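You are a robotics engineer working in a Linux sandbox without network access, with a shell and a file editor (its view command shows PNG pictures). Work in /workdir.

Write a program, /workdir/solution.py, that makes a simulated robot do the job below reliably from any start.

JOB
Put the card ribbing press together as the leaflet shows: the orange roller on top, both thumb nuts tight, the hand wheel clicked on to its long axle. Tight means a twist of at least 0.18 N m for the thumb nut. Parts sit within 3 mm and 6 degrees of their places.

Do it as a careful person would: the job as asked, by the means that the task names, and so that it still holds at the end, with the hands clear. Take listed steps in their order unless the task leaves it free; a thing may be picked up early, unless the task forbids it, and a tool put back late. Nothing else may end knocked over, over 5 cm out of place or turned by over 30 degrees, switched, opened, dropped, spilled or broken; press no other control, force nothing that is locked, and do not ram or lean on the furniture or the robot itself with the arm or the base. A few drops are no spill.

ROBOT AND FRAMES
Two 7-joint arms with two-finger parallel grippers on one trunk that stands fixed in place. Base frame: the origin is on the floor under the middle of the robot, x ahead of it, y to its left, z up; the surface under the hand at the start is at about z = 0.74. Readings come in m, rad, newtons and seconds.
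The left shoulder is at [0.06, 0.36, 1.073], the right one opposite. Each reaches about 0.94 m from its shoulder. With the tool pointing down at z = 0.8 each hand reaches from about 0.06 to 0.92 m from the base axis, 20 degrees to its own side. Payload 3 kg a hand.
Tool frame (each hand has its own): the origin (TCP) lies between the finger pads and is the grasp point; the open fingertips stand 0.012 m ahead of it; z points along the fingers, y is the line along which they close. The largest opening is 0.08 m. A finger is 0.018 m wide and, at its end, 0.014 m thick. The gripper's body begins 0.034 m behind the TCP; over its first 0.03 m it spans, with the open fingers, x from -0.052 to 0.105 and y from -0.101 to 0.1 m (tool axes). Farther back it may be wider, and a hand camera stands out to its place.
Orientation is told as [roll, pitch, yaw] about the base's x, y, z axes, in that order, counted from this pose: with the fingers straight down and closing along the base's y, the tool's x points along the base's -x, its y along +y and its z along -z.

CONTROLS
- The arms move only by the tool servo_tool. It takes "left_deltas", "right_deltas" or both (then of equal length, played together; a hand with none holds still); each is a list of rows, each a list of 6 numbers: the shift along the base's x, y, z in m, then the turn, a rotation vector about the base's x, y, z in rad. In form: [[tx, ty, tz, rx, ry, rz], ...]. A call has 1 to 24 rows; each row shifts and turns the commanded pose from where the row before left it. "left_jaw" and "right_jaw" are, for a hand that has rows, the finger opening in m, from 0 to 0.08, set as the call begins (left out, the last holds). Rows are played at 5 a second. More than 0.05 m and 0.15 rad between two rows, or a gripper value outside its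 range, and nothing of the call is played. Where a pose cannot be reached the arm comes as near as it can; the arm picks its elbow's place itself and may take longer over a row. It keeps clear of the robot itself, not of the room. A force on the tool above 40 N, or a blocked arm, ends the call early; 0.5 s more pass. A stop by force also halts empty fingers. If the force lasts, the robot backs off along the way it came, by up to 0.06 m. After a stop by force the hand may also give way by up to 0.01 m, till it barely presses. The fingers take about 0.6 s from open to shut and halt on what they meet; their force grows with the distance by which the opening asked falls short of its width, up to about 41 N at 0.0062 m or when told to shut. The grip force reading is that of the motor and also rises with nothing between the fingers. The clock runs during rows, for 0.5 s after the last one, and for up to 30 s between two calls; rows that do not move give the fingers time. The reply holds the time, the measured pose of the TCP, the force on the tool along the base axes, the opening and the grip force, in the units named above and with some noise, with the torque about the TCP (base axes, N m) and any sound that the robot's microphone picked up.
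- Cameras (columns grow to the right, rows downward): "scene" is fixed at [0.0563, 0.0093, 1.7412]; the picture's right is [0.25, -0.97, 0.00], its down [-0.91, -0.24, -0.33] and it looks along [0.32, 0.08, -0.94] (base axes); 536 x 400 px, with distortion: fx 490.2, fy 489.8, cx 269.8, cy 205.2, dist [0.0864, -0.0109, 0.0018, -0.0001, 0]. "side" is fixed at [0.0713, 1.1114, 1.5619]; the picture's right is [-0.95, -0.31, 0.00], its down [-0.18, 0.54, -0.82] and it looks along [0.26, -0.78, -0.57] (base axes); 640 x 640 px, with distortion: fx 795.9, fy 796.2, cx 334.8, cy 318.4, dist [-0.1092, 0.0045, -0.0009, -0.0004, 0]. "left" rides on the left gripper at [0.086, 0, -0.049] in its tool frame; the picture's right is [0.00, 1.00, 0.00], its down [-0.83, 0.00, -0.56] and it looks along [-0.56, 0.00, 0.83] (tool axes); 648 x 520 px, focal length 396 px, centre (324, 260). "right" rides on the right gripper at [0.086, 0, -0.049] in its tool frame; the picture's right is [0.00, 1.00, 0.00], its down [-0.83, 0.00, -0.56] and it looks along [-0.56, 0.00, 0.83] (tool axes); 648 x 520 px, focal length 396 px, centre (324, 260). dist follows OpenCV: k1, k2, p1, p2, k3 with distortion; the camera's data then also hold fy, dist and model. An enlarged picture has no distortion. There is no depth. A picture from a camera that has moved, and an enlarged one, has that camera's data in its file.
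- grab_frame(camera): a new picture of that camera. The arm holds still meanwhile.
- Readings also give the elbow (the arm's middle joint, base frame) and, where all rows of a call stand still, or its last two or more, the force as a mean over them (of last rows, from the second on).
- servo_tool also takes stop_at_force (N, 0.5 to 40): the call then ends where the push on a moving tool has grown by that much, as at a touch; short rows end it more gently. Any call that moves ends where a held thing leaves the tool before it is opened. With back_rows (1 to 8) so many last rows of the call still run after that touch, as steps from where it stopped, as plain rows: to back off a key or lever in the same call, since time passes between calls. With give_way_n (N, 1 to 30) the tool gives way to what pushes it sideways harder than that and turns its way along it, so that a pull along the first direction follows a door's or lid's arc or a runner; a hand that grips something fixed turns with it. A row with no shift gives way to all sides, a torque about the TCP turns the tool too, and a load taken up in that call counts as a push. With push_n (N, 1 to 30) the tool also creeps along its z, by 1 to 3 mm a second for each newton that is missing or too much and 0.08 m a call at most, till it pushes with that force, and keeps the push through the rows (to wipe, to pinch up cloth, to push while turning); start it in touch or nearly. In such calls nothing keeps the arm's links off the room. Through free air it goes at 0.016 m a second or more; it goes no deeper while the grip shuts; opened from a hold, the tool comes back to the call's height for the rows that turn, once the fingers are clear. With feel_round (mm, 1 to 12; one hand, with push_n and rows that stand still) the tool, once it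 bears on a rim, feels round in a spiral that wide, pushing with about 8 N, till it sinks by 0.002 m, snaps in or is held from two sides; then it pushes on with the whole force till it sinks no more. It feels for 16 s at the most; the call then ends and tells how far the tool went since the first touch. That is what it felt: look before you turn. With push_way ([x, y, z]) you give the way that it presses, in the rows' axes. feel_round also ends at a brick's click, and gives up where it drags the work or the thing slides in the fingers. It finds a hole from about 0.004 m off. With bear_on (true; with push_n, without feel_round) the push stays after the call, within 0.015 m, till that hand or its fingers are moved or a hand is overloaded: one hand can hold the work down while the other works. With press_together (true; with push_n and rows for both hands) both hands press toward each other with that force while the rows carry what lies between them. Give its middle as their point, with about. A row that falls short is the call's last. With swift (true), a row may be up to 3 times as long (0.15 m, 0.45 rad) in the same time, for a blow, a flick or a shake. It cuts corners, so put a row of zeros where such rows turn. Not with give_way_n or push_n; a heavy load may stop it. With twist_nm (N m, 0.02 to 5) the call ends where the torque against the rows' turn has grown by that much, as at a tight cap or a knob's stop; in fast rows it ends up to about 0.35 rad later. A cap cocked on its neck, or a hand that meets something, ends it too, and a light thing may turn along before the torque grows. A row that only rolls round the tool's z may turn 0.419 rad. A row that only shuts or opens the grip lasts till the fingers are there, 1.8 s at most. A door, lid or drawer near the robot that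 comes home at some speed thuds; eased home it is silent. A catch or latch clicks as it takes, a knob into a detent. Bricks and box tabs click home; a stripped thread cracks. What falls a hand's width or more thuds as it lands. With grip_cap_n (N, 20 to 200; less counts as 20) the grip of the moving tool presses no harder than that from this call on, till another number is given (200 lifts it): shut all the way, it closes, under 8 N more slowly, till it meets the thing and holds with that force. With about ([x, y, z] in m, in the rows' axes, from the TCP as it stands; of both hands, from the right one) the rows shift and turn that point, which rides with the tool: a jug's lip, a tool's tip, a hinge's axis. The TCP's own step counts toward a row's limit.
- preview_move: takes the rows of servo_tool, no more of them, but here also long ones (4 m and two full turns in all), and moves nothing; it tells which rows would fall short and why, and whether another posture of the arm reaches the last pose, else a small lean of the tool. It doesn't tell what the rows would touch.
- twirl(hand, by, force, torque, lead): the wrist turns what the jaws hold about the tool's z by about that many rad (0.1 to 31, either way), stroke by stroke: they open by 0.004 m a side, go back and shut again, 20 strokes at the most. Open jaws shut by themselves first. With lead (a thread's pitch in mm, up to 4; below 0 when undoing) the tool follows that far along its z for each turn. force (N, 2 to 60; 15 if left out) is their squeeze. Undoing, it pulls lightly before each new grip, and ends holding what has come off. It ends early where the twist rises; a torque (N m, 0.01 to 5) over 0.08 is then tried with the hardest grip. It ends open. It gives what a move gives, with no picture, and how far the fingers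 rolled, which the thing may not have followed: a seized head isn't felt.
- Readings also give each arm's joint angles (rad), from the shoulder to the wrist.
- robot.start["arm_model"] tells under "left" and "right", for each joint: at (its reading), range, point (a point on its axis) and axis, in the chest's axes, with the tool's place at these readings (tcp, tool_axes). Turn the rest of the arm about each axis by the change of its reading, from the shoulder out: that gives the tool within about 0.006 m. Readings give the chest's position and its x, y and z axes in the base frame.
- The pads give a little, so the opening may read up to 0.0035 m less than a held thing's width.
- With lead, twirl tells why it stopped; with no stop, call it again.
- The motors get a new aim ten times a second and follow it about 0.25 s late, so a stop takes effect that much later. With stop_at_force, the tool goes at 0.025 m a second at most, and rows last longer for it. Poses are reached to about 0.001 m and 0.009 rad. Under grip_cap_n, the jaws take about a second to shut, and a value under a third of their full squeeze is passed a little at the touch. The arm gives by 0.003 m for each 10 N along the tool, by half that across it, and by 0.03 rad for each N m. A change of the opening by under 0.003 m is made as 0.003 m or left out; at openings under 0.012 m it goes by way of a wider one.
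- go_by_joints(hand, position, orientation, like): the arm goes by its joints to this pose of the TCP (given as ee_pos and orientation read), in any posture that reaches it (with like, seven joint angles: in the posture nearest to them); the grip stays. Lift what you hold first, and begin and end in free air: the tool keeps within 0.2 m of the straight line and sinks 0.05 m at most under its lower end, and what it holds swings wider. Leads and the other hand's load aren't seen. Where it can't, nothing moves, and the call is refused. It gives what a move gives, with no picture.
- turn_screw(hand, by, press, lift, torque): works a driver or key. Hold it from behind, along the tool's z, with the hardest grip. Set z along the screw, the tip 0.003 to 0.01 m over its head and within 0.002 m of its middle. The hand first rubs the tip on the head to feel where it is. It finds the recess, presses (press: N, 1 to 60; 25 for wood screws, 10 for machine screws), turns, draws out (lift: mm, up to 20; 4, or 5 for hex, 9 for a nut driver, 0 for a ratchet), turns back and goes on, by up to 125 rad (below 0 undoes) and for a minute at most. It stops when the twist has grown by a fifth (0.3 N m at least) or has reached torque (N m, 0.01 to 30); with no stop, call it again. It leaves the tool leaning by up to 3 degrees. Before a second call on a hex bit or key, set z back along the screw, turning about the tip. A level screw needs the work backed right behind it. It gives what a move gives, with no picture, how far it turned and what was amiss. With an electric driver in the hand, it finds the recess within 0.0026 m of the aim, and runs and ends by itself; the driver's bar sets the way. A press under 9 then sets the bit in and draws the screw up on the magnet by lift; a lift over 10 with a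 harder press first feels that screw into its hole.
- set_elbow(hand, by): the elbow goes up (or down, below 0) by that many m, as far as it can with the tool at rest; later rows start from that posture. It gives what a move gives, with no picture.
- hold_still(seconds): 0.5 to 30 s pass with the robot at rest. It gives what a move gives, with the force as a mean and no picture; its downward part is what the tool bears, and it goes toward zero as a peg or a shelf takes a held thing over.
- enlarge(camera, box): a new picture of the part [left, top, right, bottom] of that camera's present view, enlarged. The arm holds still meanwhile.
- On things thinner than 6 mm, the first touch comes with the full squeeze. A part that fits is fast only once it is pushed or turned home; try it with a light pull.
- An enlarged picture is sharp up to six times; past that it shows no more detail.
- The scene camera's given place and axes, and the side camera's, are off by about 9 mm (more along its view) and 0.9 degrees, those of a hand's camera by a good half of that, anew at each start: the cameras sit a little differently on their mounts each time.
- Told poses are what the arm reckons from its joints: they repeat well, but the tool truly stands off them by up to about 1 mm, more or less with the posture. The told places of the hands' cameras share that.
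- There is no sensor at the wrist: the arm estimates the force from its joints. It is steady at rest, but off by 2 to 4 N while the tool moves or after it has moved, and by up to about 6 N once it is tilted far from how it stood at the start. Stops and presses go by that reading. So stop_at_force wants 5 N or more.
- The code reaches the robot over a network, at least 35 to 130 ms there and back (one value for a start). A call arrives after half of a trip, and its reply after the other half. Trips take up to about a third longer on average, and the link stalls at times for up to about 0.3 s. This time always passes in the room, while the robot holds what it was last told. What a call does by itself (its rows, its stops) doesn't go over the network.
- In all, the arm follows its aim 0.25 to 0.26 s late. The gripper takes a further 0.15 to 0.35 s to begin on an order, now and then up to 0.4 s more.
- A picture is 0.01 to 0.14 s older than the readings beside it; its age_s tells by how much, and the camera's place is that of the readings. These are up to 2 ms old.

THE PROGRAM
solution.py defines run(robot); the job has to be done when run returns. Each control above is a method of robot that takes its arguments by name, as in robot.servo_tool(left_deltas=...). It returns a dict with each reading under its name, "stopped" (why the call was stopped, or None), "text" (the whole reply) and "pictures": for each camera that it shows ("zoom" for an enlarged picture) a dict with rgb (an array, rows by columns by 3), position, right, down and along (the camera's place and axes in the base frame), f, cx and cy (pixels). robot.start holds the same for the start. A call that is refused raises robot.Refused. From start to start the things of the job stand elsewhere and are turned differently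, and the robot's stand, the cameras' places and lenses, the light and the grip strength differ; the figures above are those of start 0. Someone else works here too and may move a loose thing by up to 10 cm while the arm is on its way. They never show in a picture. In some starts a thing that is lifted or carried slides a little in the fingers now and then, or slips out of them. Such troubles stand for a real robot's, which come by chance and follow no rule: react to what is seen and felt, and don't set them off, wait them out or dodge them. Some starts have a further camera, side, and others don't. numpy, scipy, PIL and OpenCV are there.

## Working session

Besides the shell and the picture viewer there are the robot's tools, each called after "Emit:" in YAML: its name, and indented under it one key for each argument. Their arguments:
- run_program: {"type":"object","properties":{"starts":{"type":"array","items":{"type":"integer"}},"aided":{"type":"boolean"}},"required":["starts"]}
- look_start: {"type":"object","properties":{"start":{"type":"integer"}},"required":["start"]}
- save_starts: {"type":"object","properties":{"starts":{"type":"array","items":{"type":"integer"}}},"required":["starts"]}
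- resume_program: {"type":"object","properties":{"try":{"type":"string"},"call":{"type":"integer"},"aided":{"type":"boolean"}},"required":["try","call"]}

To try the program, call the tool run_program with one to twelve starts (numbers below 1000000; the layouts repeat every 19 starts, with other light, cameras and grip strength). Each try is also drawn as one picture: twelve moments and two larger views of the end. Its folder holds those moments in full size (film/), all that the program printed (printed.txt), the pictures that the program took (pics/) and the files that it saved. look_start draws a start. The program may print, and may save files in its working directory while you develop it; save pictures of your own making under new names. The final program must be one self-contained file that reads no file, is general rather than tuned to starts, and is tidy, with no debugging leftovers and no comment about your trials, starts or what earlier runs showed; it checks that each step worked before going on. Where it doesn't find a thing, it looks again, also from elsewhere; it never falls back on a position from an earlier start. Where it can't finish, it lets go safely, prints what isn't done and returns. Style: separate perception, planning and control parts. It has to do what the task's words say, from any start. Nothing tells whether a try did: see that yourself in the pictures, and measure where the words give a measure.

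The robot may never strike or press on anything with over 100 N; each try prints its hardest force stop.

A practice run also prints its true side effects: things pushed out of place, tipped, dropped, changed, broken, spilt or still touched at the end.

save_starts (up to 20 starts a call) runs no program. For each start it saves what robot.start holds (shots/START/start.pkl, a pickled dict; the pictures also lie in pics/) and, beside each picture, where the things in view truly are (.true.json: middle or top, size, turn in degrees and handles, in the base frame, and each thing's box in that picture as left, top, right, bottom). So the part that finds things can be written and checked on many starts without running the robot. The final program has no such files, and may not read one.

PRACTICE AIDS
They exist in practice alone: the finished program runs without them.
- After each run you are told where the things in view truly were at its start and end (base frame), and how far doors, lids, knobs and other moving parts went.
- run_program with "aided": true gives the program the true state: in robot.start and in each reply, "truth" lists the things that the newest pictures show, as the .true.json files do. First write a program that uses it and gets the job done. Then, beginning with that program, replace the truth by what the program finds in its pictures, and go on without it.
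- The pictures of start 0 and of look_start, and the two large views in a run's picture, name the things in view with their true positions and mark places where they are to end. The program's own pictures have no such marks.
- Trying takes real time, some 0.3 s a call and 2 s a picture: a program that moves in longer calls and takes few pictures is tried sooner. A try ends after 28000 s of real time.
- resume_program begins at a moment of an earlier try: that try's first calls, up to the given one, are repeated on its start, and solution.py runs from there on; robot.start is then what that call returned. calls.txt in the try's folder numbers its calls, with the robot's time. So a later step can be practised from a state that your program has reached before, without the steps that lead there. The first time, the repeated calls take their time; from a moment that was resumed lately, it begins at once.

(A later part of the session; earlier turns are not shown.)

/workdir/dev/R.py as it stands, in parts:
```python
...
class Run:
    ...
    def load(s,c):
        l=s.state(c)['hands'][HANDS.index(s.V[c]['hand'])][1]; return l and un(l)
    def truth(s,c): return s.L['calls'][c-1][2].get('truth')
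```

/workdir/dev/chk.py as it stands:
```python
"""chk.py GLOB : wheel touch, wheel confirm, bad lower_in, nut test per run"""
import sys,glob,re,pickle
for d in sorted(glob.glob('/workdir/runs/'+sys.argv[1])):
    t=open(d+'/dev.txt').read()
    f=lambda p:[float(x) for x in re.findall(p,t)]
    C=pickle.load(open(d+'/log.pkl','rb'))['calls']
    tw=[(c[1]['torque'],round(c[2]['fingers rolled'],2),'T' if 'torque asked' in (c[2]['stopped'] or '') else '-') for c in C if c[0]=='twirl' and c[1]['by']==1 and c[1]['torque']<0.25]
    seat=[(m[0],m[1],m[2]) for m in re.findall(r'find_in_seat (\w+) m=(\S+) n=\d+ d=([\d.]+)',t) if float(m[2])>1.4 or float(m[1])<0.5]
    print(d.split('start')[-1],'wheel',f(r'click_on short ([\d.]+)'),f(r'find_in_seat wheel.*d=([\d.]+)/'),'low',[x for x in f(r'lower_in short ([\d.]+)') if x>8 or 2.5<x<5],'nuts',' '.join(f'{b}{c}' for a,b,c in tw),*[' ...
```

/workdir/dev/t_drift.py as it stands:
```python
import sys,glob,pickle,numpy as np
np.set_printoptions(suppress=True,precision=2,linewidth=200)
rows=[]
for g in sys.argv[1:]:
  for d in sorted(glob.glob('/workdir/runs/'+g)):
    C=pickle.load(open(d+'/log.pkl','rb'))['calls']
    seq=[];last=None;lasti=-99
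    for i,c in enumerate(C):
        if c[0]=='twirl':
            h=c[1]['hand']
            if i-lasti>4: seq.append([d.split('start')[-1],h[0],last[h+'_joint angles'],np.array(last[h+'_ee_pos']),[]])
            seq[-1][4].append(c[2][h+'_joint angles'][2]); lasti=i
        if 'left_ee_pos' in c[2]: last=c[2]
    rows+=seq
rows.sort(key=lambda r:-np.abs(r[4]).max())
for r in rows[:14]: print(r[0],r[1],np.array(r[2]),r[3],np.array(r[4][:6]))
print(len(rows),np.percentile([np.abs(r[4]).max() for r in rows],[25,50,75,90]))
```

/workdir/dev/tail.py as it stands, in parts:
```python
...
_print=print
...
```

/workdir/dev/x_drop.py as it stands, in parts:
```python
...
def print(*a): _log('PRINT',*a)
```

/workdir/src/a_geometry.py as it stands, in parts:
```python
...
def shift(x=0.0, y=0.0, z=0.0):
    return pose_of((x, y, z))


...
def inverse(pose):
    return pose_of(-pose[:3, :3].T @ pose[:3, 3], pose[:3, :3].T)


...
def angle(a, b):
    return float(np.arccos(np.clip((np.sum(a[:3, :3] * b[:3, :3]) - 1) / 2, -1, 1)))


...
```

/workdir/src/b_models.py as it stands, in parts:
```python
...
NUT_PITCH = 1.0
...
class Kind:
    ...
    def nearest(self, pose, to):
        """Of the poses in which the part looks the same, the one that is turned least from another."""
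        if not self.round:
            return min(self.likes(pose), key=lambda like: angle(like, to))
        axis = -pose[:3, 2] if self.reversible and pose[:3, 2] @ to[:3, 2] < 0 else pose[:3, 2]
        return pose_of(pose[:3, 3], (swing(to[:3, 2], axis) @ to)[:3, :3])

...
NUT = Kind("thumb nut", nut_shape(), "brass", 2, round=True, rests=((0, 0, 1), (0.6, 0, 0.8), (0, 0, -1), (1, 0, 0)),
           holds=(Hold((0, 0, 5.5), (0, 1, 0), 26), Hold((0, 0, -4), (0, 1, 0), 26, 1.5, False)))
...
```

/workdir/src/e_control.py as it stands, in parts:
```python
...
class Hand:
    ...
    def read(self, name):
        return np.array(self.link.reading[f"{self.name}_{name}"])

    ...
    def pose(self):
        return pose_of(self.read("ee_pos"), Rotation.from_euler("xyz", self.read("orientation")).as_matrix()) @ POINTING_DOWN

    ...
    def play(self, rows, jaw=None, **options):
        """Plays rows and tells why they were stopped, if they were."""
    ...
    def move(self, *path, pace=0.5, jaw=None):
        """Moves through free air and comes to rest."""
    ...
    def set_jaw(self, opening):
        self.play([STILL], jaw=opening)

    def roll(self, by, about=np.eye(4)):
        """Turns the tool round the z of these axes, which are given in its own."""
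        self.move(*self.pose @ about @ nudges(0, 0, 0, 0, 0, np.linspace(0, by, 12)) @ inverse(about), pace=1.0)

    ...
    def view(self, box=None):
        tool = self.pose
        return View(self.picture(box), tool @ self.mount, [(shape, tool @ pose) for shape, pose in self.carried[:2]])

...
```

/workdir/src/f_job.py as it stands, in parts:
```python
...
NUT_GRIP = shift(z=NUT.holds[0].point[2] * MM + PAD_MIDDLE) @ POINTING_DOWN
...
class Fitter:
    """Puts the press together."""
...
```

Emit:
run_program:
  starts: [124,125,126,127,128,129,130,131,132,133,134,135]

```text
start 124: the program ran to its end; ended at 1092 s after 398 calls; force stops 0; side effects: none; picture: runs/032_start124/film.png
truly, at the start (base frame, m): press frame middle [0.507, 0.114, 0.802], turned 74.0 degrees; bearing block middle [0.24, 0.154, 0.758], turned 161.0 degrees; bearing block middle [0.485, 0.304, 0.763], turned -30.0 degrees; bearing block middle [0.583, 0.252, 0.763], turned 179.0 degrees; bearing block middle [0.324, 0.235, 0.763], turned -130.0 degrees; ribbed roller middle [0.37, 0.37, 0.765], turned -1.0 degrees; ribbed roller middle [0.37, -0.179, 0.765], turned 3.0 degrees; feed platform middle [0.487, 0.477, 0.777], turned 68.0 degrees; feed platform middle [0.289, -0.124, 0.777], turned 55.0 degrees; top plate middle [0.335, 0.1, 0.756], turned -90.0 degrees; thumb nut middle [0.571, 0.444, 0.755], turned -68.0 degrees; thumb nut middle [0.248, 0.015, 0.751], turned 116.0 degrees; hand wheel middle [0.455, -0.23, 0.776], turned -90.0 degrees; folded teal t-shirt middle [0.596, -0.482, 0.771], turned -89.0 degrees; folded teal t-shirt middle [0.599, -0.478, 0.75], turned -91.0 degrees; ribbing press leaflet middle [0.758, 0.098, 0.873], turned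 -101.0 degrees
truly, at the end (base frame, m): press frame middle [0.506, 0.113, 0.802], turned 74.0 degrees; bearing block middle [0.486, 0.042, 0.817], turned -106.0 degrees; bearing block middle [0.526, 0.186, 0.817], turned -106.0 degrees; bearing block middle [0.526, 0.186, 0.787], turned -106.0 degrees; bearing block middle [0.486, 0.041, 0.787], turned 74.0 degrees; ribbed roller middle [0.507, 0.115, 0.792], turned -16.0 degrees; ribbed roller middle [0.503, 0.104, 0.822], turned 164.0 degrees; feed platform middle [0.461, 0.127, 0.791], turned 74.0 degrees; feed platform middle [0.551, 0.1, 0.791], turned 74.0 degrees; top plate middle [0.506, 0.114, 0.84], turned -106.0 degrees; thumb nut middle [0.504, 0.036, 0.855], turned -128.0 degrees; thumb nut middle [0.508, 0.191, 0.855], turned 172.0 degrees; hand wheel middle [0.478, 0.013, 0.822], turned 164.0 degrees
Setback: stopped in row 7 (left hand): the held thing left the tool
Setback: stopped in row 5 (right hand): the held thing left the tool
The press is assembled.

start 125: the program ran to its end; ended at 1259 s after 376 calls; force stops 0; side effects: none; picture: runs/032_start125/film.png
truly, at the start (base frame, m): press frame middle [0.496, 0.057, 0.802], turned -170.0 degrees; bearing block middle [0.518, 0.426, 0.763], turned 73.0 degrees; bearing block middle [0.308, 0.345, 0.763], turned -29.0 degrees; bearing block middle [0.35, 0.246, 0.763], turned 127.0 degrees; bearing block middle [0.51, 0.293, 0.763], turned -36.0 degrees; ribbed roller middle [0.37, 0.37, 0.765], turned 0.0 degrees; ribbed roller middle [0.37, -0.179, 0.765], turned 7.0 degrees; feed platform middle [0.476, 0.497, 0.777], turned -168.0 degrees; feed platform middle [0.566, -0.216, 0.777], turned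 -54.0 degrees; top plate middle [0.288, 0.065, 0.756], turned 95.0 degrees; thumb nut middle [0.262, 0.253, 0.755], turned 47.0 degrees; thumb nut middle [0.584, 0.181, 0.755], turned -95.0 degrees; hand wheel middle [0.455, -0.23, 0.776], turned -92.0 degrees; ribbing press leaflet middle [0.75, 0.164, 0.873], turned -91.0 degrees; folded teal t-shirt middle [0.595, -0.482, 0.771], turned -89.0 degrees; black project board middle [0.425, 0.1, 0.751], turned -90.0 degrees
truly, at the end (base frame, m): press frame middle [0.497, 0.057, 0.802], turned -170.0 degrees; bearing block middle [0.571, 0.07, 0.787], turned 10.0 degrees; bearing block middle [0.571, 0.07, 0.817], turned -170.0 degrees; bearing block middle [0.422, 0.044, 0.787], turned -170.0 degrees; bearing block middle [0.422, 0.044, 0.817], turned -170.0 degrees; ribbed roller middle [0.497, 0.057, 0.792], turned -80.0 degrees; ribbed roller middle [0.487, 0.055, 0.822], turned 100.0 degrees; feed platform middle [0.505, 0.011, 0.791], turned 10.0 degrees; feed platform middle [0.489, 0.103, 0.791], turned 10.0 degrees; top plate middle [0.497, 0.057, 0.84], turned 10.0 degrees; thumb nut middle [0.426, 0.025, 0.855], turned -80.0 degrees; thumb nut middle [0.567, 0.089, 0.855], turned -98.0 degrees; hand wheel middle [0.394, 0.039, 0.822], turned 100.0 degrees
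Setback: the feed platform is not where it was
The press is assembled.

start 126: the program ran to its end; ended at 924 s after 323 calls; force stops 0; side effects: none; picture: runs/032_start126/film.png
truly, at the start (base frame, m): press frame middle [0.595, -0.219, 0.802], turned -89.0 degrees; bearing block middle [0.343, 0.102, 0.759], turned 88.0 degrees; bearing block middle [0.595, 0.192, 0.763], turned 70.0 degrees; bearing block middle [0.52, 0.335, 0.763], turned 27.0 degrees; bearing block middle [0.673, 0.304, 0.763], turned -124.0 degrees; ribbed roller middle [0.473, 0.24, 0.765], turned 4.0 degrees; ribbed roller middle [0.47, -0.309, 0.765], turned 9.0 degrees; feed platform middle [0.602, 0.122, 0.777], turned -9.0 degrees; feed platform middle [0.745, -0.381, 0.761], turned 111.0 degrees; top plate middle [0.42, -0.015, 0.756], turned 60.0 degrees; thumb nut middle [0.382, 0.148, 0.755], turned -15.0 degrees; thumb nut middle [0.379, -0.228, 0.755], turned 27.0 degrees; hand wheel middle [0.554, -0.361, 0.776], turned -92.0 degrees; black project board middle [0.526, -0.031, 0.751], turned -90.0 degrees; folded teal t-shirt middle [0.695, -0.632, 0.771], turned -89.0 degrees; folded teal t-shirt middle [0.698, -0.628, 0.75], turned -91.0 degrees
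truly, at the end (base frame, m): press frame middle [0.595, -0.219, 0.802], turned -88.0 degrees; bearing block middle [0.597, -0.293, 0.787], turned -88.0 degrees; bearing block middle [0.593, -0.143, 0.817], turned 92.0 degrees; bearing block middle [0.597, -0.294, 0.817], turned -89.0 degrees; bearing block middle [0.592, -0.143, 0.787], turned -88.0 degrees; ribbed roller middle [0.594, -0.219, 0.792], turned 2.0 degrees; ribbed roller middle [0.596, -0.228, 0.822], turned 2.0 degrees; feed platform middle [0.641, -0.217, 0.791], turned -88.0 degrees; feed platform middle [0.548, -0.22, 0.791], turned 92.0 degrees; top plate middle [0.595, -0.219, 0.84], turned 91.0 degrees; thumb nut middle [0.616, -0.293, 0.855], turned -82.0 degrees; thumb nut middle [0.573, -0.144, 0.855], turned 27.0 degrees; hand wheel middle [0.598, -0.322, 0.822], turned 2.0 degrees
The press is assembled.

start 127: the program ran to its end; ended at 1284 s after 430 calls; force stops 0; side effects: none; picture: runs/032_start127/film.png
truly, at the start (base frame, m): press frame middle [0.623, -0.023, 0.802], turned 8.0 degrees; bearing block middle [0.595, 0.103, 0.763], turned -118.0 degrees; bearing block middle [0.44, 0.272, 0.763], turned 104.0 degrees; bearing block middle [0.625, 0.292, 0.763], turned 167.0 degrees; bearing block middle [0.571, 0.376, 0.763], turned -57.0 degrees; ribbed roller middle [0.52, 0.32, 0.765], turned 2.0 degrees; ribbed roller middle [0.52, -0.229, 0.765], turned 9.0 degrees; feed platform middle [0.737, 0.342, 0.777], turned -102.0 degrees; feed platform middle [0.738, -0.247, 0.777], turned 107.0 degrees; top plate middle [0.416, -0.032, 0.756], turned 82.0 degrees; thumb nut middle [0.577, 0.425, 0.755], turned -4.0 degrees; thumb nut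 middle [0.715, 0.093, 0.755], turned 80.0 degrees; hand wheel middle [0.605, -0.28, 0.776], turned -92.0 degrees; black project board middle [0.575, 0.05, 0.751], turned -90.0 degrees; folded teal t-shirt middle [0.746, -0.532, 0.771], turned -89.0 degrees; ribbing press leaflet middle [0.913, 0.071, 0.873], turned -84.0 degrees
truly, at the end (base frame, m): press frame middle [0.623, -0.022, 0.802], turned 8.0 degrees; bearing block middle [0.698, -0.013, 0.817], turned 8.0 degrees; bearing block middle [0.548, -0.033, 0.787], turned -172.0 degrees; bearing block middle [0.697, -0.012, 0.787], turned 8.0 degrees; bearing block middle [0.549, -0.033, 0.817], turned -172.0 degrees; ribbed roller middle [0.623, -0.023, 0.792], turned 98.0 degrees; ribbed roller middle [0.614, -0.024, 0.822], turned 98.0 degrees; feed platform middle [0.629, -0.068, 0.791], turned -173.0 degrees; feed platform middle [0.616, 0.024, 0.791], turned -172.0 degrees; top plate middle [0.623, -0.023, 0.84], turned -172.0 degrees; thumb nut middle [0.551, -0.052, 0.855], turned -64.0 degrees; thumb nut middle [0.695, 0.007, 0.855], turned 113.0 degrees; hand wheel middle [0.52, -0.037, 0.822], turned 98.0 degrees
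Setback: stopped in row 10 (left hand): the held thing left the tool
Setback: stopped in row 4 (left hand): the held thing left the tool
Setback: the hand met something on its way to the hand wheel
The press is assembled.

start 128: the program ran to its end; ended at 1276 s after 346 calls; force stops 0; side effects: none; picture: runs/032_start128/film.png
truly, at the start (base frame, m): press frame middle [0.518, 0.029, 0.802], turned 12.0 degrees; bearing block middle [0.494, 0.374, 0.763], turned 157.0 degrees; bearing block middle [0.624, 0.258, 0.763], turned 154.0 degrees; bearing block middle [0.501, -0.104, 0.763], turned 121.0 degrees; bearing block middle [0.523, 0.145, 0.763], turned -91.0 degrees; ribbed roller middle [0.42, 0.27, 0.765], turned -2.0 degrees; ribbed roller middle [0.42, -0.279, 0.765], turned 5.0 degrees; feed platform middle [0.608, 0.356, 0.777], turned -153.0 degrees; feed platform middle [0.634, -0.291, 0.777], turned -52.0 degrees; top plate middle [0.336, -0.079, 0.756], turned 100.0 degrees; thumb nut middle [0.348, 0.066, 0.755], turned 147.0 degrees; thumb nut middle [0.591, -0.152, 0.755], turned -54.0 degrees; hand wheel middle [0.505, -0.33, 0.776], turned -92.0 degrees; black project board middle [0.475, 0.0, 0.751], turned -90.0 degrees; ribbing press leaflet middle [0.813, 0.01, 0.873], turned -85.0 degrees; folded teal t-shirt middle [0.646, -0.582, 0.771], turned -89.0 degrees
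truly, at the end (base frame, m): press frame middle [0.518, 0.029, 0.802], turned 12.0 degrees; bearing block middle [0.592, 0.046, 0.817], turned 12.0 degrees; bearing block middle [0.592, 0.045, 0.787], turned 12.0 degrees; bearing block middle [0.445, 0.014, 0.817], turned -168.0 degrees; bearing block middle [0.445, 0.013, 0.787], turned 12.0 degrees; ribbed roller middle [0.518, 0.029, 0.792], turned -78.0 degrees; ribbed roller middle [0.509, 0.027, 0.822], turned -78.0 degrees; feed platform middle [0.528, -0.016, 0.791], turned -168.0 degrees; feed platform middle [0.508, 0.075, 0.791], turned 12.0 degrees; top plate middle [0.518, 0.029, 0.84], turned -168.0 degrees; thumb nut middle [0.449, -0.006, 0.855], turned 168.0 degrees; thumb nut middle [0.587, 0.064, 0.855], turned -72.0 degrees; hand wheel middle [0.417, 0.007, 0.822], turned -78.0 degrees
The press is assembled.

start 129: the program ran to its end; ended at 1275 s after 359 calls; force stops 0; side effects: none; picture: runs/032_start129/film.png
truly, at the start (base frame, m): press frame middle [0.579, 0.002, 0.802], turned -90.0 degrees; bearing block middle [0.609, 0.128, 0.763], turned -88.0 degrees; bearing block middle [0.514, 0.175, 0.763], turned -86.0 degrees; bearing block middle [0.597, 0.428, 0.763], turned -49.0 degrees; bearing block middle [0.476, 0.401, 0.763], turned -173.0 degrees; ribbed roller middle [0.462, 0.272, 0.765], turned -1.0 degrees; ribbed roller middle [0.466, -0.277, 0.765], turned 5.0 degrees; feed platform middle [0.621, 0.306, 0.777], turned 94.0 degrees; feed platform middle [0.596, -0.241, 0.777], turned 113.0 degrees; top plate middle [0.429, 0.001, 0.756], turned -90.0 degrees; thumb nut middle [0.352, -0.037, 0.755], turned -78.0 degrees; thumb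 nut middle [0.417, -0.176, 0.755], turned 164.0 degrees; hand wheel middle [0.551, -0.328, 0.776], turned -93.0 degrees; black project board middle [0.519, 0.002, 0.751], turned -90.0 degrees; ribbing press leaflet middle [0.829, -0.104, 0.873], turned -83.0 degrees
truly, at the end (base frame, m): press frame middle [0.577, 0.003, 0.802], turned -89.0 degrees; bearing block middle [0.579, -0.071, 0.817], turned -89.0 degrees; bearing block middle [0.579, -0.072, 0.787], turned -89.0 degrees; bearing block middle [0.576, 0.078, 0.787], turned -89.0 degrees; bearing block middle [0.576, 0.078, 0.817], turned -89.0 degrees; ribbed roller middle [0.577, 0.004, 0.792], turned 1.0 degrees; ribbed roller middle [0.577, -0.006, 0.822], turned 1.0 degrees; feed platform middle [0.624, 0.004, 0.791], turned 91.0 degrees; feed platform middle [0.531, 0.003, 0.791], turned 91.0 degrees; top plate middle [0.578, 0.003, 0.84], turned -89.0 degrees; thumb nut middle [0.598, -0.071, 0.855], turned -86.0 degrees; thumb nut middle [0.557, 0.078, 0.855], turned 168.0 degrees; hand wheel middle [0.579, -0.1, 0.822], turned -180.0 degrees
The press is assembled.

start 130: the program ran to its end; ended at 1126 s after 442 calls; force stops 0; side effects: none; picture: runs/032_start130/film.png
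truly, at the start (base frame, m): press frame middle [0.593, 0.072, 0.802], turned 8.0 degrees; bearing block middle [0.711, 0.428, 0.759], turned 94.0 degrees; bearing block middle [0.52, 0.426, 0.763], turned 1.0 degrees; bearing block middle [0.538, 0.246, 0.763], turned -168.0 degrees; bearing block middle [0.632, 0.254, 0.763], turned 11.0 degrees; ribbed roller middle [0.47, 0.37, 0.765], turned 1.0 degrees; ribbed roller middle [0.47, -0.179, 0.765], turned 5.0 degrees; feed platform middle [0.585, 0.569, 0.761], turned 9.0 degrees; feed platform middle [0.601, -0.141, 0.777], turned 87.0 degrees; top plate middle [0.435, 0.1, 0.756], turned -90.0 degrees; thumb nut middle [0.357, -0.057, 0.755], turned 131.0 degrees; thumb nut middle [0.396, -0.201, 0.755], turned 113.0 degrees; hand wheel middle [0.555, -0.23, 0.776], turned -92.0 degrees; black project board middle [0.525, 0.1, 0.751], turned -90.0 degrees; ribbing press leaflet middle [0.827, 0.117, 0.873], turned -89.0 degrees; folded teal t-shirt middle [0.695, -0.482, 0.771], turned -89.0 degrees
truly, at the end (base frame, m): press frame middle [0.593, 0.072, 0.802], turned 8.0 degrees; bearing block middle [0.667, 0.083, 0.787], turned 8.0 degrees; bearing block middle [0.518, 0.062, 0.817], turned 8.0 degrees; bearing block middle [0.519, 0.062, 0.787], turned -172.0 degrees; bearing block middle [0.668, 0.082, 0.817], turned 8.0 degrees; ribbed roller middle [0.593, 0.073, 0.792], turned -82.0 degrees; ribbed roller middle [0.584, 0.071, 0.822], turned -82.0 degrees; feed platform middle [0.6, 0.026, 0.791], turned 8.0 degrees; feed platform middle [0.586, 0.118, 0.791], turned -172.0 degrees; top plate middle [0.593, 0.072, 0.84], turned -172.0 degrees; thumb nut middle [0.521, 0.042, 0.855], turned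 144.0 degrees; thumb nut middle [0.664, 0.102, 0.855], turned -156.0 degrees; hand wheel middle [0.49, 0.058, 0.822], turned -82.0 degrees
Setback: the bearing block is not where it was
Setback: stopped in row 9 (left hand): the held thing left the tool
Setback: stopped in row 15 (left hand): the held thing left the tool
Setback: stopped in row 5 (left hand): the held thing left the tool
Setback: there is no way to take the part
The press is assembled.

start 131: the program ran to its end; ended at 1038 s after 353 calls; force stops 0; side effects: none; picture: runs/032_start131/film.png
truly, at the start (base frame, m): press frame middle [0.547, 0.057, 0.802], turned -70.0 degrees; bearing block middle [0.465, 0.409, 0.763], turned 84.0 degrees; bearing block middle [0.289, 0.221, 0.759], turned 137.0 degrees; bearing block middle [0.675, 0.288, 0.753], turned 162.0 degrees; bearing block middle [0.656, 0.402, 0.76], turned -69.0 degrees; ribbed roller middle [0.42, 0.32, 0.765], turned -1.0 degrees; ribbed roller middle [0.42, -0.229, 0.765], turned 3.0 degrees; feed platform middle [0.571, 0.479, 0.777], turned -73.0 degrees; feed platform middle [0.616, -0.218, 0.777], turned -179.0 degrees; top plate middle [0.377, 0.071, 0.756], turned 83.0 degrees; thumb nut middle [0.586, 0.267, 0.755], turned 125.0 degrees; thumb nut middle [0.353, -0.22, 0.755], turned -2.0 degrees; hand wheel middle [0.505, -0.28, 0.776], turned -92.0 degrees; ribbing press leaflet middle [0.809, 0.006, 0.873], turned -84.0 degrees; black project board middle [0.475, 0.05, 0.751], turned -90.0 degrees; folded teal t-shirt middle [0.646, -0.532, 0.771], turned -89.0 degrees
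truly, at the end (base frame, m): press frame middle [0.546, 0.058, 0.802], turned -70.0 degrees; bearing block middle [0.521, 0.128, 0.787], turned 110.0 degrees; bearing block middle [0.572, -0.013, 0.817], turned -70.0 degrees; bearing block middle [0.521, 0.129, 0.817], turned -70.0 degrees; bearing block middle [0.572, -0.012, 0.787], turned -70.0 degrees; ribbed roller middle [0.546, 0.059, 0.792], turned 20.0 degrees; ribbed roller middle [0.55, 0.049, 0.822], turned 20.0 degrees; feed platform middle [0.59, 0.074, 0.791], turned -70.0 degrees; feed platform middle [0.502, 0.041, 0.791], turned -70.0 degrees; top plate middle [0.546, 0.057, 0.84], turned 110.0 degrees; thumb nut middle [0.502, 0.121, 0.855], turned -58.0 degrees; thumb nut middle [0.59, -0.006, 0.855], turned 24.0 degrees; hand wheel middle [0.582, -0.039, 0.822], turned 20.0 degrees
The press is assembled.

start 132: the program ran to its end; ended at 909 s after 337 calls; force stops 0; side effects: none; picture: runs/032_start132/film.png
truly, at the start (base frame, m): press frame middle [0.526, 0.064, 0.802], turned -89.0 degrees; bearing block middle [0.634, 0.052, 0.763], turned -157.0 degrees; bearing block middle [0.473, 0.248, 0.763], turned -4.0 degrees; bearing block middle [0.456, 0.424, 0.763], turned 119.0 degrees; bearing block middle [0.474, 0.352, 0.763], turned -160.0 degrees; ribbed roller middle [0.406, 0.332, 0.765], turned 0.0 degrees; ribbed roller middle [0.417, -0.217, 0.765], turned 3.0 degrees; feed platform middle [0.617, 0.448, 0.777], turned 143.0 degrees; feed platform middle [0.652, -0.256, 0.775], turned 13.0 degrees; top plate middle [0.385, 0.071, 0.756], turned 74.0 degrees; thumb nut middle [0.562, 0.213, 0.755], turned 153.0 degrees; thumb nut middle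 [0.608, -0.336, 0.755], turned 50.0 degrees; hand wheel middle [0.503, -0.266, 0.776], turned -93.0 degrees; black project board middle [0.466, 0.063, 0.751], turned -89.0 degrees; ribbing press leaflet middle [0.815, 0.013, 0.873], turned -94.0 degrees
truly, at the end (base frame, m): press frame middle [0.526, 0.064, 0.802], turned -89.0 degrees; bearing block middle [0.527, -0.011, 0.817], turned -89.0 degrees; bearing block middle [0.527, -0.011, 0.787], turned -89.0 degrees; bearing block middle [0.524, 0.139, 0.787], turned 91.0 degrees; bearing block middle [0.525, 0.14, 0.817], turned -89.0 degrees; ribbed roller middle [0.526, 0.064, 0.792], turned 1.0 degrees; ribbed roller middle [0.525, 0.055, 0.822], turned 1.0 degrees; feed platform middle [0.572, 0.065, 0.791], turned 91.0 degrees; feed platform middle [0.479, 0.063, 0.791], turned 90.0 degrees; top plate middle [0.525, 0.064, 0.84], turned 91.0 degrees; thumb nut middle [0.505, 0.139, 0.855], turned -115.0 degrees; thumb nut middle [0.546, -0.011, 0.855], turned 82.0 degrees; hand wheel middle [0.527, -0.039, 0.822], turned 1.0 degrees
Setback: stopped in row 12 (right hand): the held thing left the tool
The press is assembled.

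start 133: the program ran to its end; ended at 944 s after 334 calls; force stops 0; side effects: none; picture: runs/032_start133/film.png
truly, at the start (base frame, m): press frame middle [0.484, 0.109, 0.802], turned -89.0 degrees; bearing block middle [0.569, 0.462, 0.763], turned 138.0 degrees; bearing block middle [0.277, 0.354, 0.763], turned 74.0 degrees; bearing block middle [0.582, 0.235, 0.763], turned -116.0 degrees; bearing block middle [0.272, 0.304, 0.763], turned 57.0 degrees; ribbed roller middle [0.364, 0.376, 0.765], turned 0.0 degrees; ribbed roller middle [0.374, -0.173, 0.765], turned 6.0 degrees; feed platform middle [0.456, 0.443, 0.777], turned -16.0 degrees; feed platform middle [0.586, -0.174, 0.777], turned 17.0 degrees; top plate middle [0.352, 0.037, 0.756], turned 89.0 degrees; thumb nut middle [0.362, 0.251, 0.755], turned 39.0 degrees; thumb nut middle [0.277, 0.097, 0.755], turned -109.0 degrees; hand wheel middle [0.46, -0.222, 0.776], turned -92.0 degrees; black project board middle [0.424, 0.107, 0.751], turned -89.0 degrees; ribbing press leaflet middle [0.765, 0.145, 0.873], turned -87.0 degrees; folded teal t-shirt middle [0.595, -0.482, 0.771], turned -89.0 degrees
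truly, at the end (base frame, m): press frame middle [0.484, 0.109, 0.802], turned -89.0 degrees; bearing block middle [0.482, 0.184, 0.787], turned 91.0 degrees; bearing block middle [0.485, 0.033, 0.817], turned -89.0 degrees; bearing block middle [0.485, 0.034, 0.787], turned -89.0 degrees; bearing block middle [0.482, 0.184, 0.817], turned 91.0 degrees; ribbed roller middle [0.483, 0.108, 0.792], turned 1.0 degrees; ribbed roller middle [0.483, 0.1, 0.822], turned 1.0 degrees; feed platform middle [0.437, 0.107, 0.791], turned -89.0 degrees; feed platform middle [0.53, 0.109, 0.791], turned 91.0 degrees; top plate middle [0.484, 0.109, 0.84], turned 92.0 degrees; thumb nut middle [0.463, 0.183, 0.855], turned -22.0 degrees; thumb nut middle [0.505, 0.034, 0.855], turned -148.0 degrees; hand wheel middle [0.486, 0.005, 0.822], turned 2.0 degrees
Setback: stopped in row 19 (left hand): the held thing left the tool
The press is assembled.

start 134: the program ran to its end; ended at 1161 s after 348 calls; force stops 0; side effects: none; picture: runs/032_start134/film.png
truly, at the start (base frame, m): press frame middle [0.6, -0.016, 0.802], turned -6.0 degrees; bearing block middle [0.551, -0.144, 0.763], turned -126.0 degrees; bearing block middle [0.424, 0.124, 0.763], turned -29.0 degrees; bearing block middle [0.397, 0.242, 0.763], turned -76.0 degrees; bearing block middle [0.559, 0.107, 0.763], turned -138.0 degrees; ribbed roller middle [0.465, 0.267, 0.765], turned -1.0 degrees; ribbed roller middle [0.457, -0.282, 0.765], turned 5.0 degrees; feed platform middle [0.625, 0.382, 0.777], turned -27.0 degrees; feed platform middle [0.671, -0.383, 0.777], turned 35.0 degrees; top plate middle [0.426, -0.003, 0.756], turned -91.0 degrees; thumb nut middle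 [0.409, -0.133, 0.755], turned 95.0 degrees; thumb nut middle [0.592, -0.216, 0.755], turned -44.0 degrees; hand wheel middle [0.541, -0.335, 0.776], turned -91.0 degrees; ribbing press leaflet middle [0.852, 0.006, 0.873], turned -100.0 degrees; black project board middle [0.516, -0.004, 0.751], turned -91.0 degrees; folded teal t-shirt middle [0.696, -0.582, 0.771], turned -89.0 degrees
truly, at the end (base frame, m): press frame middle [0.6, -0.016, 0.802], turned -5.0 degrees; bearing block middle [0.675, -0.023, 0.787], turned 175.0 degrees; bearing block middle [0.525, -0.009, 0.787], turned -6.0 degrees; bearing block middle [0.526, -0.009, 0.817], turned -5.0 degrees; bearing block middle [0.675, -0.023, 0.817], turned 175.0 degrees; ribbed roller middle [0.6, -0.015, 0.792], turned -95.0 degrees; ribbed roller middle [0.592, -0.015, 0.822], turned -95.0 degrees; feed platform middle [0.595, -0.062, 0.791], turned 175.0 degrees; feed platform middle [0.605, 0.031, 0.791], turned 174.0 degrees; top plate middle [0.6, -0.015, 0.84], turned 174.0 degrees; thumb nut middle [0.676, -0.003, 0.855], turned 106.0 degrees; thumb nut middle [0.523, -0.028, 0.855], turned -49.0 degrees; hand wheel middle [0.497, -0.006, 0.822], turned 85.0 degrees
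The press is assembled.

start 135: the program ran to its end; ended at 1102 s after 365 calls; force stops 0; side effects: none; picture: runs/032_start135/film.png
truly, at the start (base frame, m): press frame middle [0.541, 0.114, 0.802], turned -89.0 degrees; bearing block middle [0.353, 0.446, 0.763], turned -30.0 degrees; bearing block middle [0.608, 0.388, 0.763], turned -112.0 degrees; bearing block middle [0.458, 0.523, 0.763], turned -171.0 degrees; bearing block middle [0.5, 0.345, 0.763], turned -106.0 degrees; ribbed roller middle [0.424, 0.383, 0.765], turned -3.0 degrees; ribbed roller middle [0.429, -0.166, 0.765], turned 4.0 degrees; feed platform middle [0.6, 0.493, 0.777], turned -18.0 degrees; feed platform middle [0.551, -0.059, 0.777], turned 140.0 degrees; top plate middle [0.33, 0.273, 0.756], turned 73.0 degrees; thumb nut middle [0.642, 0.332, 0.755], turned 96.0 degrees; thumb nut middle [0.363, -0.066, 0.755], turned -21.0 degrees; hand wheel middle [0.514, -0.216, 0.776], turned -93.0 degrees; black project board middle [0.481, 0.114, 0.751], turned -89.0 degrees; folded teal t-shirt middle [0.646, -0.482, 0.771], turned -89.0 degrees; ribbing press leaflet middle [0.793, 0.158, 0.873], turned -85.0 degrees
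truly, at the end (base frame, m): press frame middle [0.541, 0.114, 0.802], turned -89.0 degrees; bearing block middle [0.541, 0.039, 0.817], turned 91.0 degrees; bearing block middle [0.54, 0.189, 0.787], turned -90.0 degrees; bearing block middle [0.54, 0.19, 0.817], turned 91.0 degrees; bearing block middle [0.542, 0.04, 0.787], turned -89.0 degrees; ribbed roller middle [0.54, 0.114, 0.792], turned 1.0 degrees; ribbed roller middle [0.541, 0.106, 0.822], turned 1.0 degrees; feed platform middle [0.494, 0.114, 0.791], turned -89.0 degrees; feed platform middle [0.587, 0.114, 0.791], turned 90.0 degrees; top plate middle [0.541, 0.115, 0.84], turned 91.0 degrees; thumb nut middle [0.561, 0.04, 0.855], turned 45.0 degrees; thumb nut middle [0.52, 0.189, 0.855], turned 6.0 degrees; hand wheel middle [0.542, 0.011, 0.822], turned -180.0 degrees
Setback: stopped in row 8 (left hand): the held thing left the tool
The press is assembled.
```

```bash
cd /workdir; python dev/chk.py '032*'; cd dev; python t_drift.py '032*' | tail -1; cat > t_tw2.py <<'E'
import sys,glob,pickle,numpy as np
for d in sorted(glob.glob('/workdir/runs/'+sys.argv[1])):
    C=pickle.load(open(d+'/log.pkl','rb'))['calls']; s='';li=-99; gf=0
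    for i,c in enumerate(C):
        if c[0]=='twirl':
            h=c[1]['hand']
            if i-li>7: s+=f" || {h[0]}{max(k[2].get(h+'_grasp_force',0) for k in C[i-8:i]):.0f}N"
            li=i; s+=f" {'L' if c[1]['by']>2 else 'F' if c[1].get('torque',0)>.25 else 't'}{c[2]['fingers rolled']:.1f}{'T' if 'torque asked' in (c[2]['stopped'] or '') else ''}"
    print(d.split('start')[-1],s)
E
python t_tw2.py '032*'; grep -B6 "way to the hand wheel" ../runs/032_start127/dev.txt | cut -c1-120
```

```text
124 wheel [2.8] [1.1] low [] nuts 0.19T 0.99- 0.02T 0.04T
125 wheel [3.0] [0.8] low [] nuts 0.99- 0.99- 0.99- 0.99- 0.04T 0.04T
126 wheel [2.9] [1.0] low [] nuts 0.04T 0.99- 0.04T
127 wheel [1.9] [1.0] low [] nuts 0.35T 0.82T 0.82T 0.99- 0.02T 0.02T
128 wheel [2.6] [0.5] low [] nuts 0.28T 0.28T 0.99- 0.99- 0.99- 0.99- 0.52T 0.02T 0.02T
129 wheel [4.2] [0.9] low [37.0] nuts 0.37T 0.19T 0.3T 0.37T 0.04T 0.04T
130 wheel [4.7] [0.8] low [] nuts 0.99- 0.04T 0.04T
131 wheel [3.3] [0.5] low [11.5] nuts 0.17T 0.04T 0.0T
132 wheel [2.6] [0.7] low [] nuts 0.02T 0.04T
133 wheel [4.7] [0.7] low [] nuts 0.99- 0.02T 0.16T 0.04T nut 0.97 1.5
134 wheel [18.4, 6.5] [0.5] low [] nuts 0.99- 0.04T 0.99- 0.02T
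135 wheel [2.1] [0.4] low [33.4] nuts 0.3T 0.99- 0.02T 0.37T 0.35T 0.04T
52 [0.51 0.68 0.87 1.  ]
124  || l33N L19.4 L15.4T F1.0 t0.2T L0.3T F1.0 t1.0 L0.3T F1.0 t0.0T || r34N L19.7 L16.9T F1.0 t0.0T
125  || r30N L20.1 L17.9 L8.2 L0.4T F1.0 t1.0 L7.8T F1.0 t1.0 L1.4T F1.0 t1.0 L0.4T F1.0 t1.0 L8.2T F1.0 t0.0T || r29N L19.4 L16.7T F1.0 t0.0T
126  || l27N L19.4 L15.4T F1.0 t0.0T || r27N L19.4 L17.3T F1.0 t1.0 L0.0T F1.0 t0.0T
127  || l27N L19.4 L15.4T F1.0 t0.3T L1.0T F1.0 t0.8T L4.2T F1.0 t0.8T L0.0T F1.0 t1.0 L0.0T F1.0 t0.0T || l26N L19.5 L15.4T F1.0 t0.0T
128  || l41N L19.4 L15.4T F1.0 t0.3T L3.9T F1.0 t0.3T L4.6T F1.0 t1.0 L5.0T F1.0 t1.0 L1.9T F1.0 t1.0 L4.1T F1.0 t1.0 L7.1T F1.0 t0.5T L1.0T F1.0 t0.0T || r41N L19.4 L17.4T F1.0 t0.0T
129  || l31N L19.4 L15.4T F1.0 t0.4T L13.5 L4.7 L3.6T F1.0 t0.2T L4.1T F1.0 t0.3T L4.3T F1.0 t0.4T L0.5T F1.0 t0.0T || l31N L19.4 L16.4 L6.9T F1.0 t0.0T
130  || l29N L19.4 L15.4T F1.0 t1.0 L0.0T F1.0 t0.0T || l29N L19.7 L15.6T F1.0 t0.0T
131  || l43N L19.4 L15.4T F1.0 t0.2T L0.0T F1.0 t0.0T || l43N L19.9 L17.8T F0.0T t0.0T
132  || l32N L19.4 L15.4T F1.0 t0.0T || l32N L19.7 L15.6T F1.0 t0.0T
133  || r24N L19.9 L16.5T F1.0 t1.0 L0.4T F1.0 t0.0T || r24N L19.9 L16.7T F1.0 t0.2T L0.0T F1.0 t0.0T
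134  || l33N L19.4 L15.4T F1.0 t1.0 L3.1T F1.0 t0.0T || r33N L19.4 L17.0T F1.0 t1.0 L16.8 L0.0T F1.0 t0.0T
135  || l35N L19.5 L15.6T F1.0 t0.3T L4.2T F1.0 t1.0 L0.4T F1.0 t0.0T || l36N L19.5 L15.4T F1.0 t0.4T L4.6T F1.0 t0.3T L0.0T F1.0 t0.0T
[376 1157s] feel put_down short 2.6 F [ 0.1 -0.4  6.5] 
[378 1161s] plan_transfer hand wheel 5.8 left hold [0 0 0] gc 0.0 tilt 45 47 slide 0  (4s)
[382 1177s] find_again wheel m=0.99 n=170 d=1.6/2.0  
[384 1179s] fit wheel m=0.99 n=322 d=0.6/0.4  
[385 1182s]   stopped: stopped in row 8 (left hand): the force on the tool changed by as much as was asked; the commande
[385 1182s] feel reach_for short 3.1 F [-2.3 -0.4 -1.3] 
[385 1182s] PRINT Setback: the hand met something on its way to the hand wheel
```

```bash
cd /workdir; cat dev/x_steps.py; cat dev/build.py; python - <<'E'
import pickle
for s in (128,133):
    C=pickle.load(open(f'runs/032_start{s}/log.pkl','rb'))['calls']
    print([(i+1,c[1]['hand'][0],c[1]['by'],c[2]['fingers rolled'],c[2][c[1]['hand']+'_joint angles'][6]) for i,c in enumerate(C) if c[0]=='twirl'][:12])
E
```

```text
def _EXPERIMENT(robot):
    f=Fitter(robot); f.free_hands(); f.look_again()
    for _ in range(_N): f.persist(f.fit_next_part,f.look_again)
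"""build.py [final] | [resume RUN CALL] [extra.py]"""
import glob,sys,pickle
a=sys.argv[1:]
s=''.join(open(f).read() for f in sorted(glob.glob('/workdir/src/[a-y]_*.py')))
if a[:1]!=['final']:
    s+=open('/workdir/dev/tail.py').read()
    st=None
    if a[:1]==['resume']:
        st=[x for x in pickle.load(open(f'/workdir/runs/{a[1]}/log.pkl','rb'))['states'] if x['call']==int(a[2])][-1]; a=a[3:]
    s+=f'_RESUME={st!r}\n'
    for f in a: s+=open(f).read() if f.endswith('.py') else f+'\n'
compile(s,'solution.py','exec'); open('/workdir/solution.py','w').write(s)
[(214, 'l', 31, 19.373, -3.498), (219, 'l', 31, 15.394, -2.143), (222, 'l', 1, 0.995, -2.286), (224, 'l', 1, 0.279, -1.681), (227, 'l', 31, 3.91, -0.728), (229, 'l', 1, 0.995, -1.634), (231, 'l', 1, 0.279, -1.707), (234, 'l', 31, 4.625, -0.337), (236, 'l', 1, 0.995, -0.778), (237, 'l', 1, 0.995, -1.686), (240, 'l', 31, 5.044, -1.766), (243, 'l', 1, 0.995, -2.258)]
[(243, 'r', 31, 19.897, 2.07), (248, 'r', 31, 16.476, -0.394), (250, 'r', 1, 0.995, 0.508), (252, 'r', 1, 0.995, 0.721), (255, 'r', 31, 0.367, -1.29), (257, 'r', 1, 0.995, -0.377), (258, 'r', 1, 0.017, -0.318), (279, 'r', 31, 19.897, 2.066), (284, 'r', 31, 16.703, -0.593), (286, 'r', 1, 0.995, 0.387), (288, 'r', 1, 0.157, -0.079), (291, 'r', 31, 0.017, -1.482)]
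```

```bash
cd /workdir; cat > dev/x_tq.py <<'E'
def _EXPERIMENT(robot):
    f=Fitter(robot); h=[x for x in f.hands.values() if x.name==_H][0]
    home=h.pose[:3,3].copy()
    def ang():
        v=h.view(); T=v.truth or []
        n=min((t for t in T if 'nut' in t['name']),key=lambda t:np.linalg.norm(home-t['centre'])); fr=[t for t in T if 'frame' in t['name']]
        return f"{n.get('turn',n.get('yaw'))} z{n['centre'][2]} fr {fr[0].get('turn',fr[0].get('yaw')) if fr else None}"
    _print('start',ang(),[k for k in h.view().truth[0]])
    for force,tq,n in ((15,0.19,5),(60,0.19,8),(60,0.3,3),(60,0.19,5),(60,0.21,2),(60,0.23,2)):
        out=[]
        for k in range(n):
            h.move(NUT.nearest(shift(*home)@shift(z=-NUT_GRIP[2,3]),h.pose@inverse(NUT_GRIP))@NUT_GRIP)
            lacking=2.6-h.roll_left
            if lacking>0: h.roll(-lacking-0.3)
            r=f.link('twirl',hand=h.name,by=1,lead=NUT_PITCH,torque=tq,force=force)
            out.append(f"{r['fingers rolled']:.2f}{'T' if 'torque asked' in (r['stopped'] or '') else (r['stopped'] or '')[:30]}")
        _print(force,tq,*out,'|',ang())
E
python dev/build.py resume 032_start133 248 dev/x_tq.py "_H='right'"
```

```text
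(no output)
```

Emit:
resume_program:
  try: "032_start133"
  call: 248
  aided: true

```text
start 133: the program ran to its end; ended at 914 s after 66 calls; force stops 0; side effects: none; picture: runs/033_start133/film.png
truly, at the start (base frame, m): press frame middle [0.484, 0.109, 0.802], turned -89.0 degrees; bearing block middle [0.569, 0.462, 0.763], turned 138.0 degrees; bearing block middle [0.277, 0.354, 0.763], turned 74.0 degrees; bearing block middle [0.582, 0.235, 0.763], turned -116.0 degrees; bearing block middle [0.272, 0.304, 0.763], turned 57.0 degrees; ribbed roller middle [0.364, 0.376, 0.765], turned 0.0 degrees; ribbed roller middle [0.374, -0.173, 0.765], turned 6.0 degrees; feed platform middle [0.456, 0.443, 0.777], turned -16.0 degrees; feed platform middle [0.586, -0.174, 0.777], turned 17.0 degrees; top plate middle [0.352, 0.037, 0.756], turned 89.0 degrees; thumb nut middle [0.362, 0.251, 0.755], turned 39.0 degrees; thumb nut middle [0.277, 0.097, 0.755], turned -109.0 degrees; hand wheel middle [0.46, -0.222, 0.776], turned -92.0 degrees; black project board middle [0.424, 0.107, 0.751], turned -89.0 degrees; ribbing press leaflet middle [0.765, 0.145, 0.873], turned -87.0 degrees; folded teal t-shirt middle [0.595, -0.482, 0.771], turned -89.0 degrees
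truly, at the end (base frame, m): press frame middle [0.484, 0.109, 0.802], turned -89.0 degrees; bearing block middle [0.482, 0.184, 0.787], turned 91.0 degrees; bearing block middle [0.485, 0.033, 0.817], turned -89.0 degrees; bearing block middle [0.485, 0.034, 0.787], turned -89.0 degrees; bearing block middle [0.482, 0.184, 0.817], turned 91.0 degrees; ribbed roller middle [0.483, 0.108, 0.792], turned 1.0 degrees; ribbed roller middle [0.483, 0.1, 0.822], turned 1.0 degrees; feed platform middle [0.437, 0.107, 0.791], turned -89.0 degrees; feed platform middle [0.53, 0.109, 0.791], turned 91.0 degrees; top plate middle [0.484, 0.109, 0.84], turned 92.0 degrees; thumb nut middle [0.462, 0.183, 0.855], turned -26.0 degrees; thumb nut middle [0.277, 0.097, 0.755], turned -109.0 degrees; hand wheel middle [0.46, -0.222, 0.776], turned -161.0 degrees; black project board middle [0.424, 0.107, 0.751], turned -89.0 degrees; ribbing press leaflet middle [0.765, 0.145, 0.873], turned -87.0 degrees
start -20.0 z0.855 fr -89.0 ['name', 'centre', 'size', 'yaw', 'tilt', 'foot_top_z']
15 0.19 0.04T 0.99 0.04T 0.00T 0.99 | -21.0 z0.855 fr -89.0
60 0.19 0.02T 0.02T 0.02T 0.02T 0.00T 0.00T 0.99 0.02T | -23.0 z0.855 fr -89.0
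60 0.3 0.02T 0.99 0.04T | -24.0 z0.855 fr -89.0
60 0.19 0.00T 0.00T 0.99 0.04T 0.99 | -25.0 z0.855 fr -89.0
60 0.21 0.02T 0.00T | -25.0 z0.855 fr -89.0
60 0.23 0.99 0.04T | -26.0 z0.855 fr -89.0
```

```bash
cd /workdir; python - <<'E'
import pickle,glob,collections,numpy as np
D=collections.defaultdict(list)
for d in glob.glob('runs/03[0-3]*'):
    C=pickle.load(open(d+'/log.pkl','rb'))['calls']; t=0
    for c in C:
        if c[0]=='twirl' and c[1]['by']==1: D[(c[1].get('force',15),c[1]['torque'],'T' if c[2]['stopped'] else '-', 'short' if c[2]['fingers rolled']<0.15 else 'long')].append(round(c[2]['time']-t))
        t=c[2].get('time',t)
for k in sorted(D): print(k,sorted(collections.Counter(D[k]).items()))
E
cat > dev/x_tq.py <<'E'
def _EXPERIMENT(robot):
    f=Fitter(robot); h=[x for x in f.hands.values() if x.name==_H][0]
    home=h.pose[:3,3].copy()
    def ang():
        v=h.view(); T=v.truth or []
        n=min((t for t in T if 'nut' in t['name']),key=lambda t:np.linalg.norm(home-t['centre'])); fr=[t for t in T if 'frame' in t['name']]
        return f"{n['yaw']} fr {fr[0]['yaw'] if fr else None}"
    def centre():
        h.move(NUT.nearest(shift(*home)@shift(z=-NUT_GRIP[2,3]),h.pose@inverse(NUT_GRIP))@NUT_GRIP)
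        lacking=2.6-h.roll_left
        if lacking>0: h.roll(-lacking-1.5)
    for shut,tq,n in ((0,0.03,3),(0,0.06,3),(0,0.1,3),(1,0.15,4),(1,0.19,4),(1,0.23,4),(1,0.27,4),(1,0.32,4),(1,0.4,3)):
        out=[]
        for k in range(n):
            centre()
            if shut: h.set_jaw(0)
            a=h.pose
            s=h.play([[0,0,0,0,0,-0.02]]*16,twist_nm=tq)
            out.append(f"{angle(a,h.pose):.2f}{'T' if s else ''}({h.read('ft_torque')[2]})")
            if shut: h.set_jaw(0.038)
        _print('servo',shut,tq,*out,'|',ang(),f.link.heard)
    for force,tq,n in ((60,0.3,4),(60,0.4,4),(60,0.6,3)):
        out=[]
        for k in range(n):
            centre(); t=f.link.reading['time']
            r=f.link('twirl',hand=h.name,by=1,lead=NUT_PITCH,torque=tq,force=force)
            out.append(f"{r['fingers rolled']:.2f}{'T' if 'torque asked' in (r['stopped'] or '') else (r['stopped'] or '')[:30]}({r['time']-t:.0f}s)")
        _print(force,tq,*out,'|',ang(),f.link.heard)
E
python dev/build.py resume 032_start133 248 dev/x_tq.py "_H='right'"
```

```text
(15, 0.19, '-', 'long') [(7, 6), (8, 11), (14, 1), (15, 4), (16, 5), (17, 1), (22, 1), (23, 2)]
(15, 0.19, 'T', 'long') [(12, 2), (13, 5), (14, 8), (15, 1), (16, 2), (20, 1), (21, 5), (22, 2), (23, 1)]
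(15, 0.19, 'T', 'short') [(11, 3), (12, 39), (13, 25), (18, 1), (19, 4), (20, 3)]
(15, 0.3, '-', 'long') [(7, 7), (8, 82), (9, 6), (14, 2), (15, 7), (16, 19), (17, 1)]
(15, 0.3, 'T', 'long') [(14, 1), (15, 1)]
(15, 0.3, 'T', 'short') [(12, 1), (13, 1)]
(60, 0.19, '-', 'long') [(8, 2), (16, 1)]
(60, 0.19, 'T', 'short') [(12, 2), (13, 8)]
(60, 0.21, 'T', 'short') [(13, 2)]
(60, 0.23, '-', 'long') [(8, 1)]
(60, 0.23, 'T', 'short') [(13, 1)]
(60, 0.3, '-', 'long') [(7, 1)]
(60, 0.3, 'T', 'short') [(13, 2)]
```

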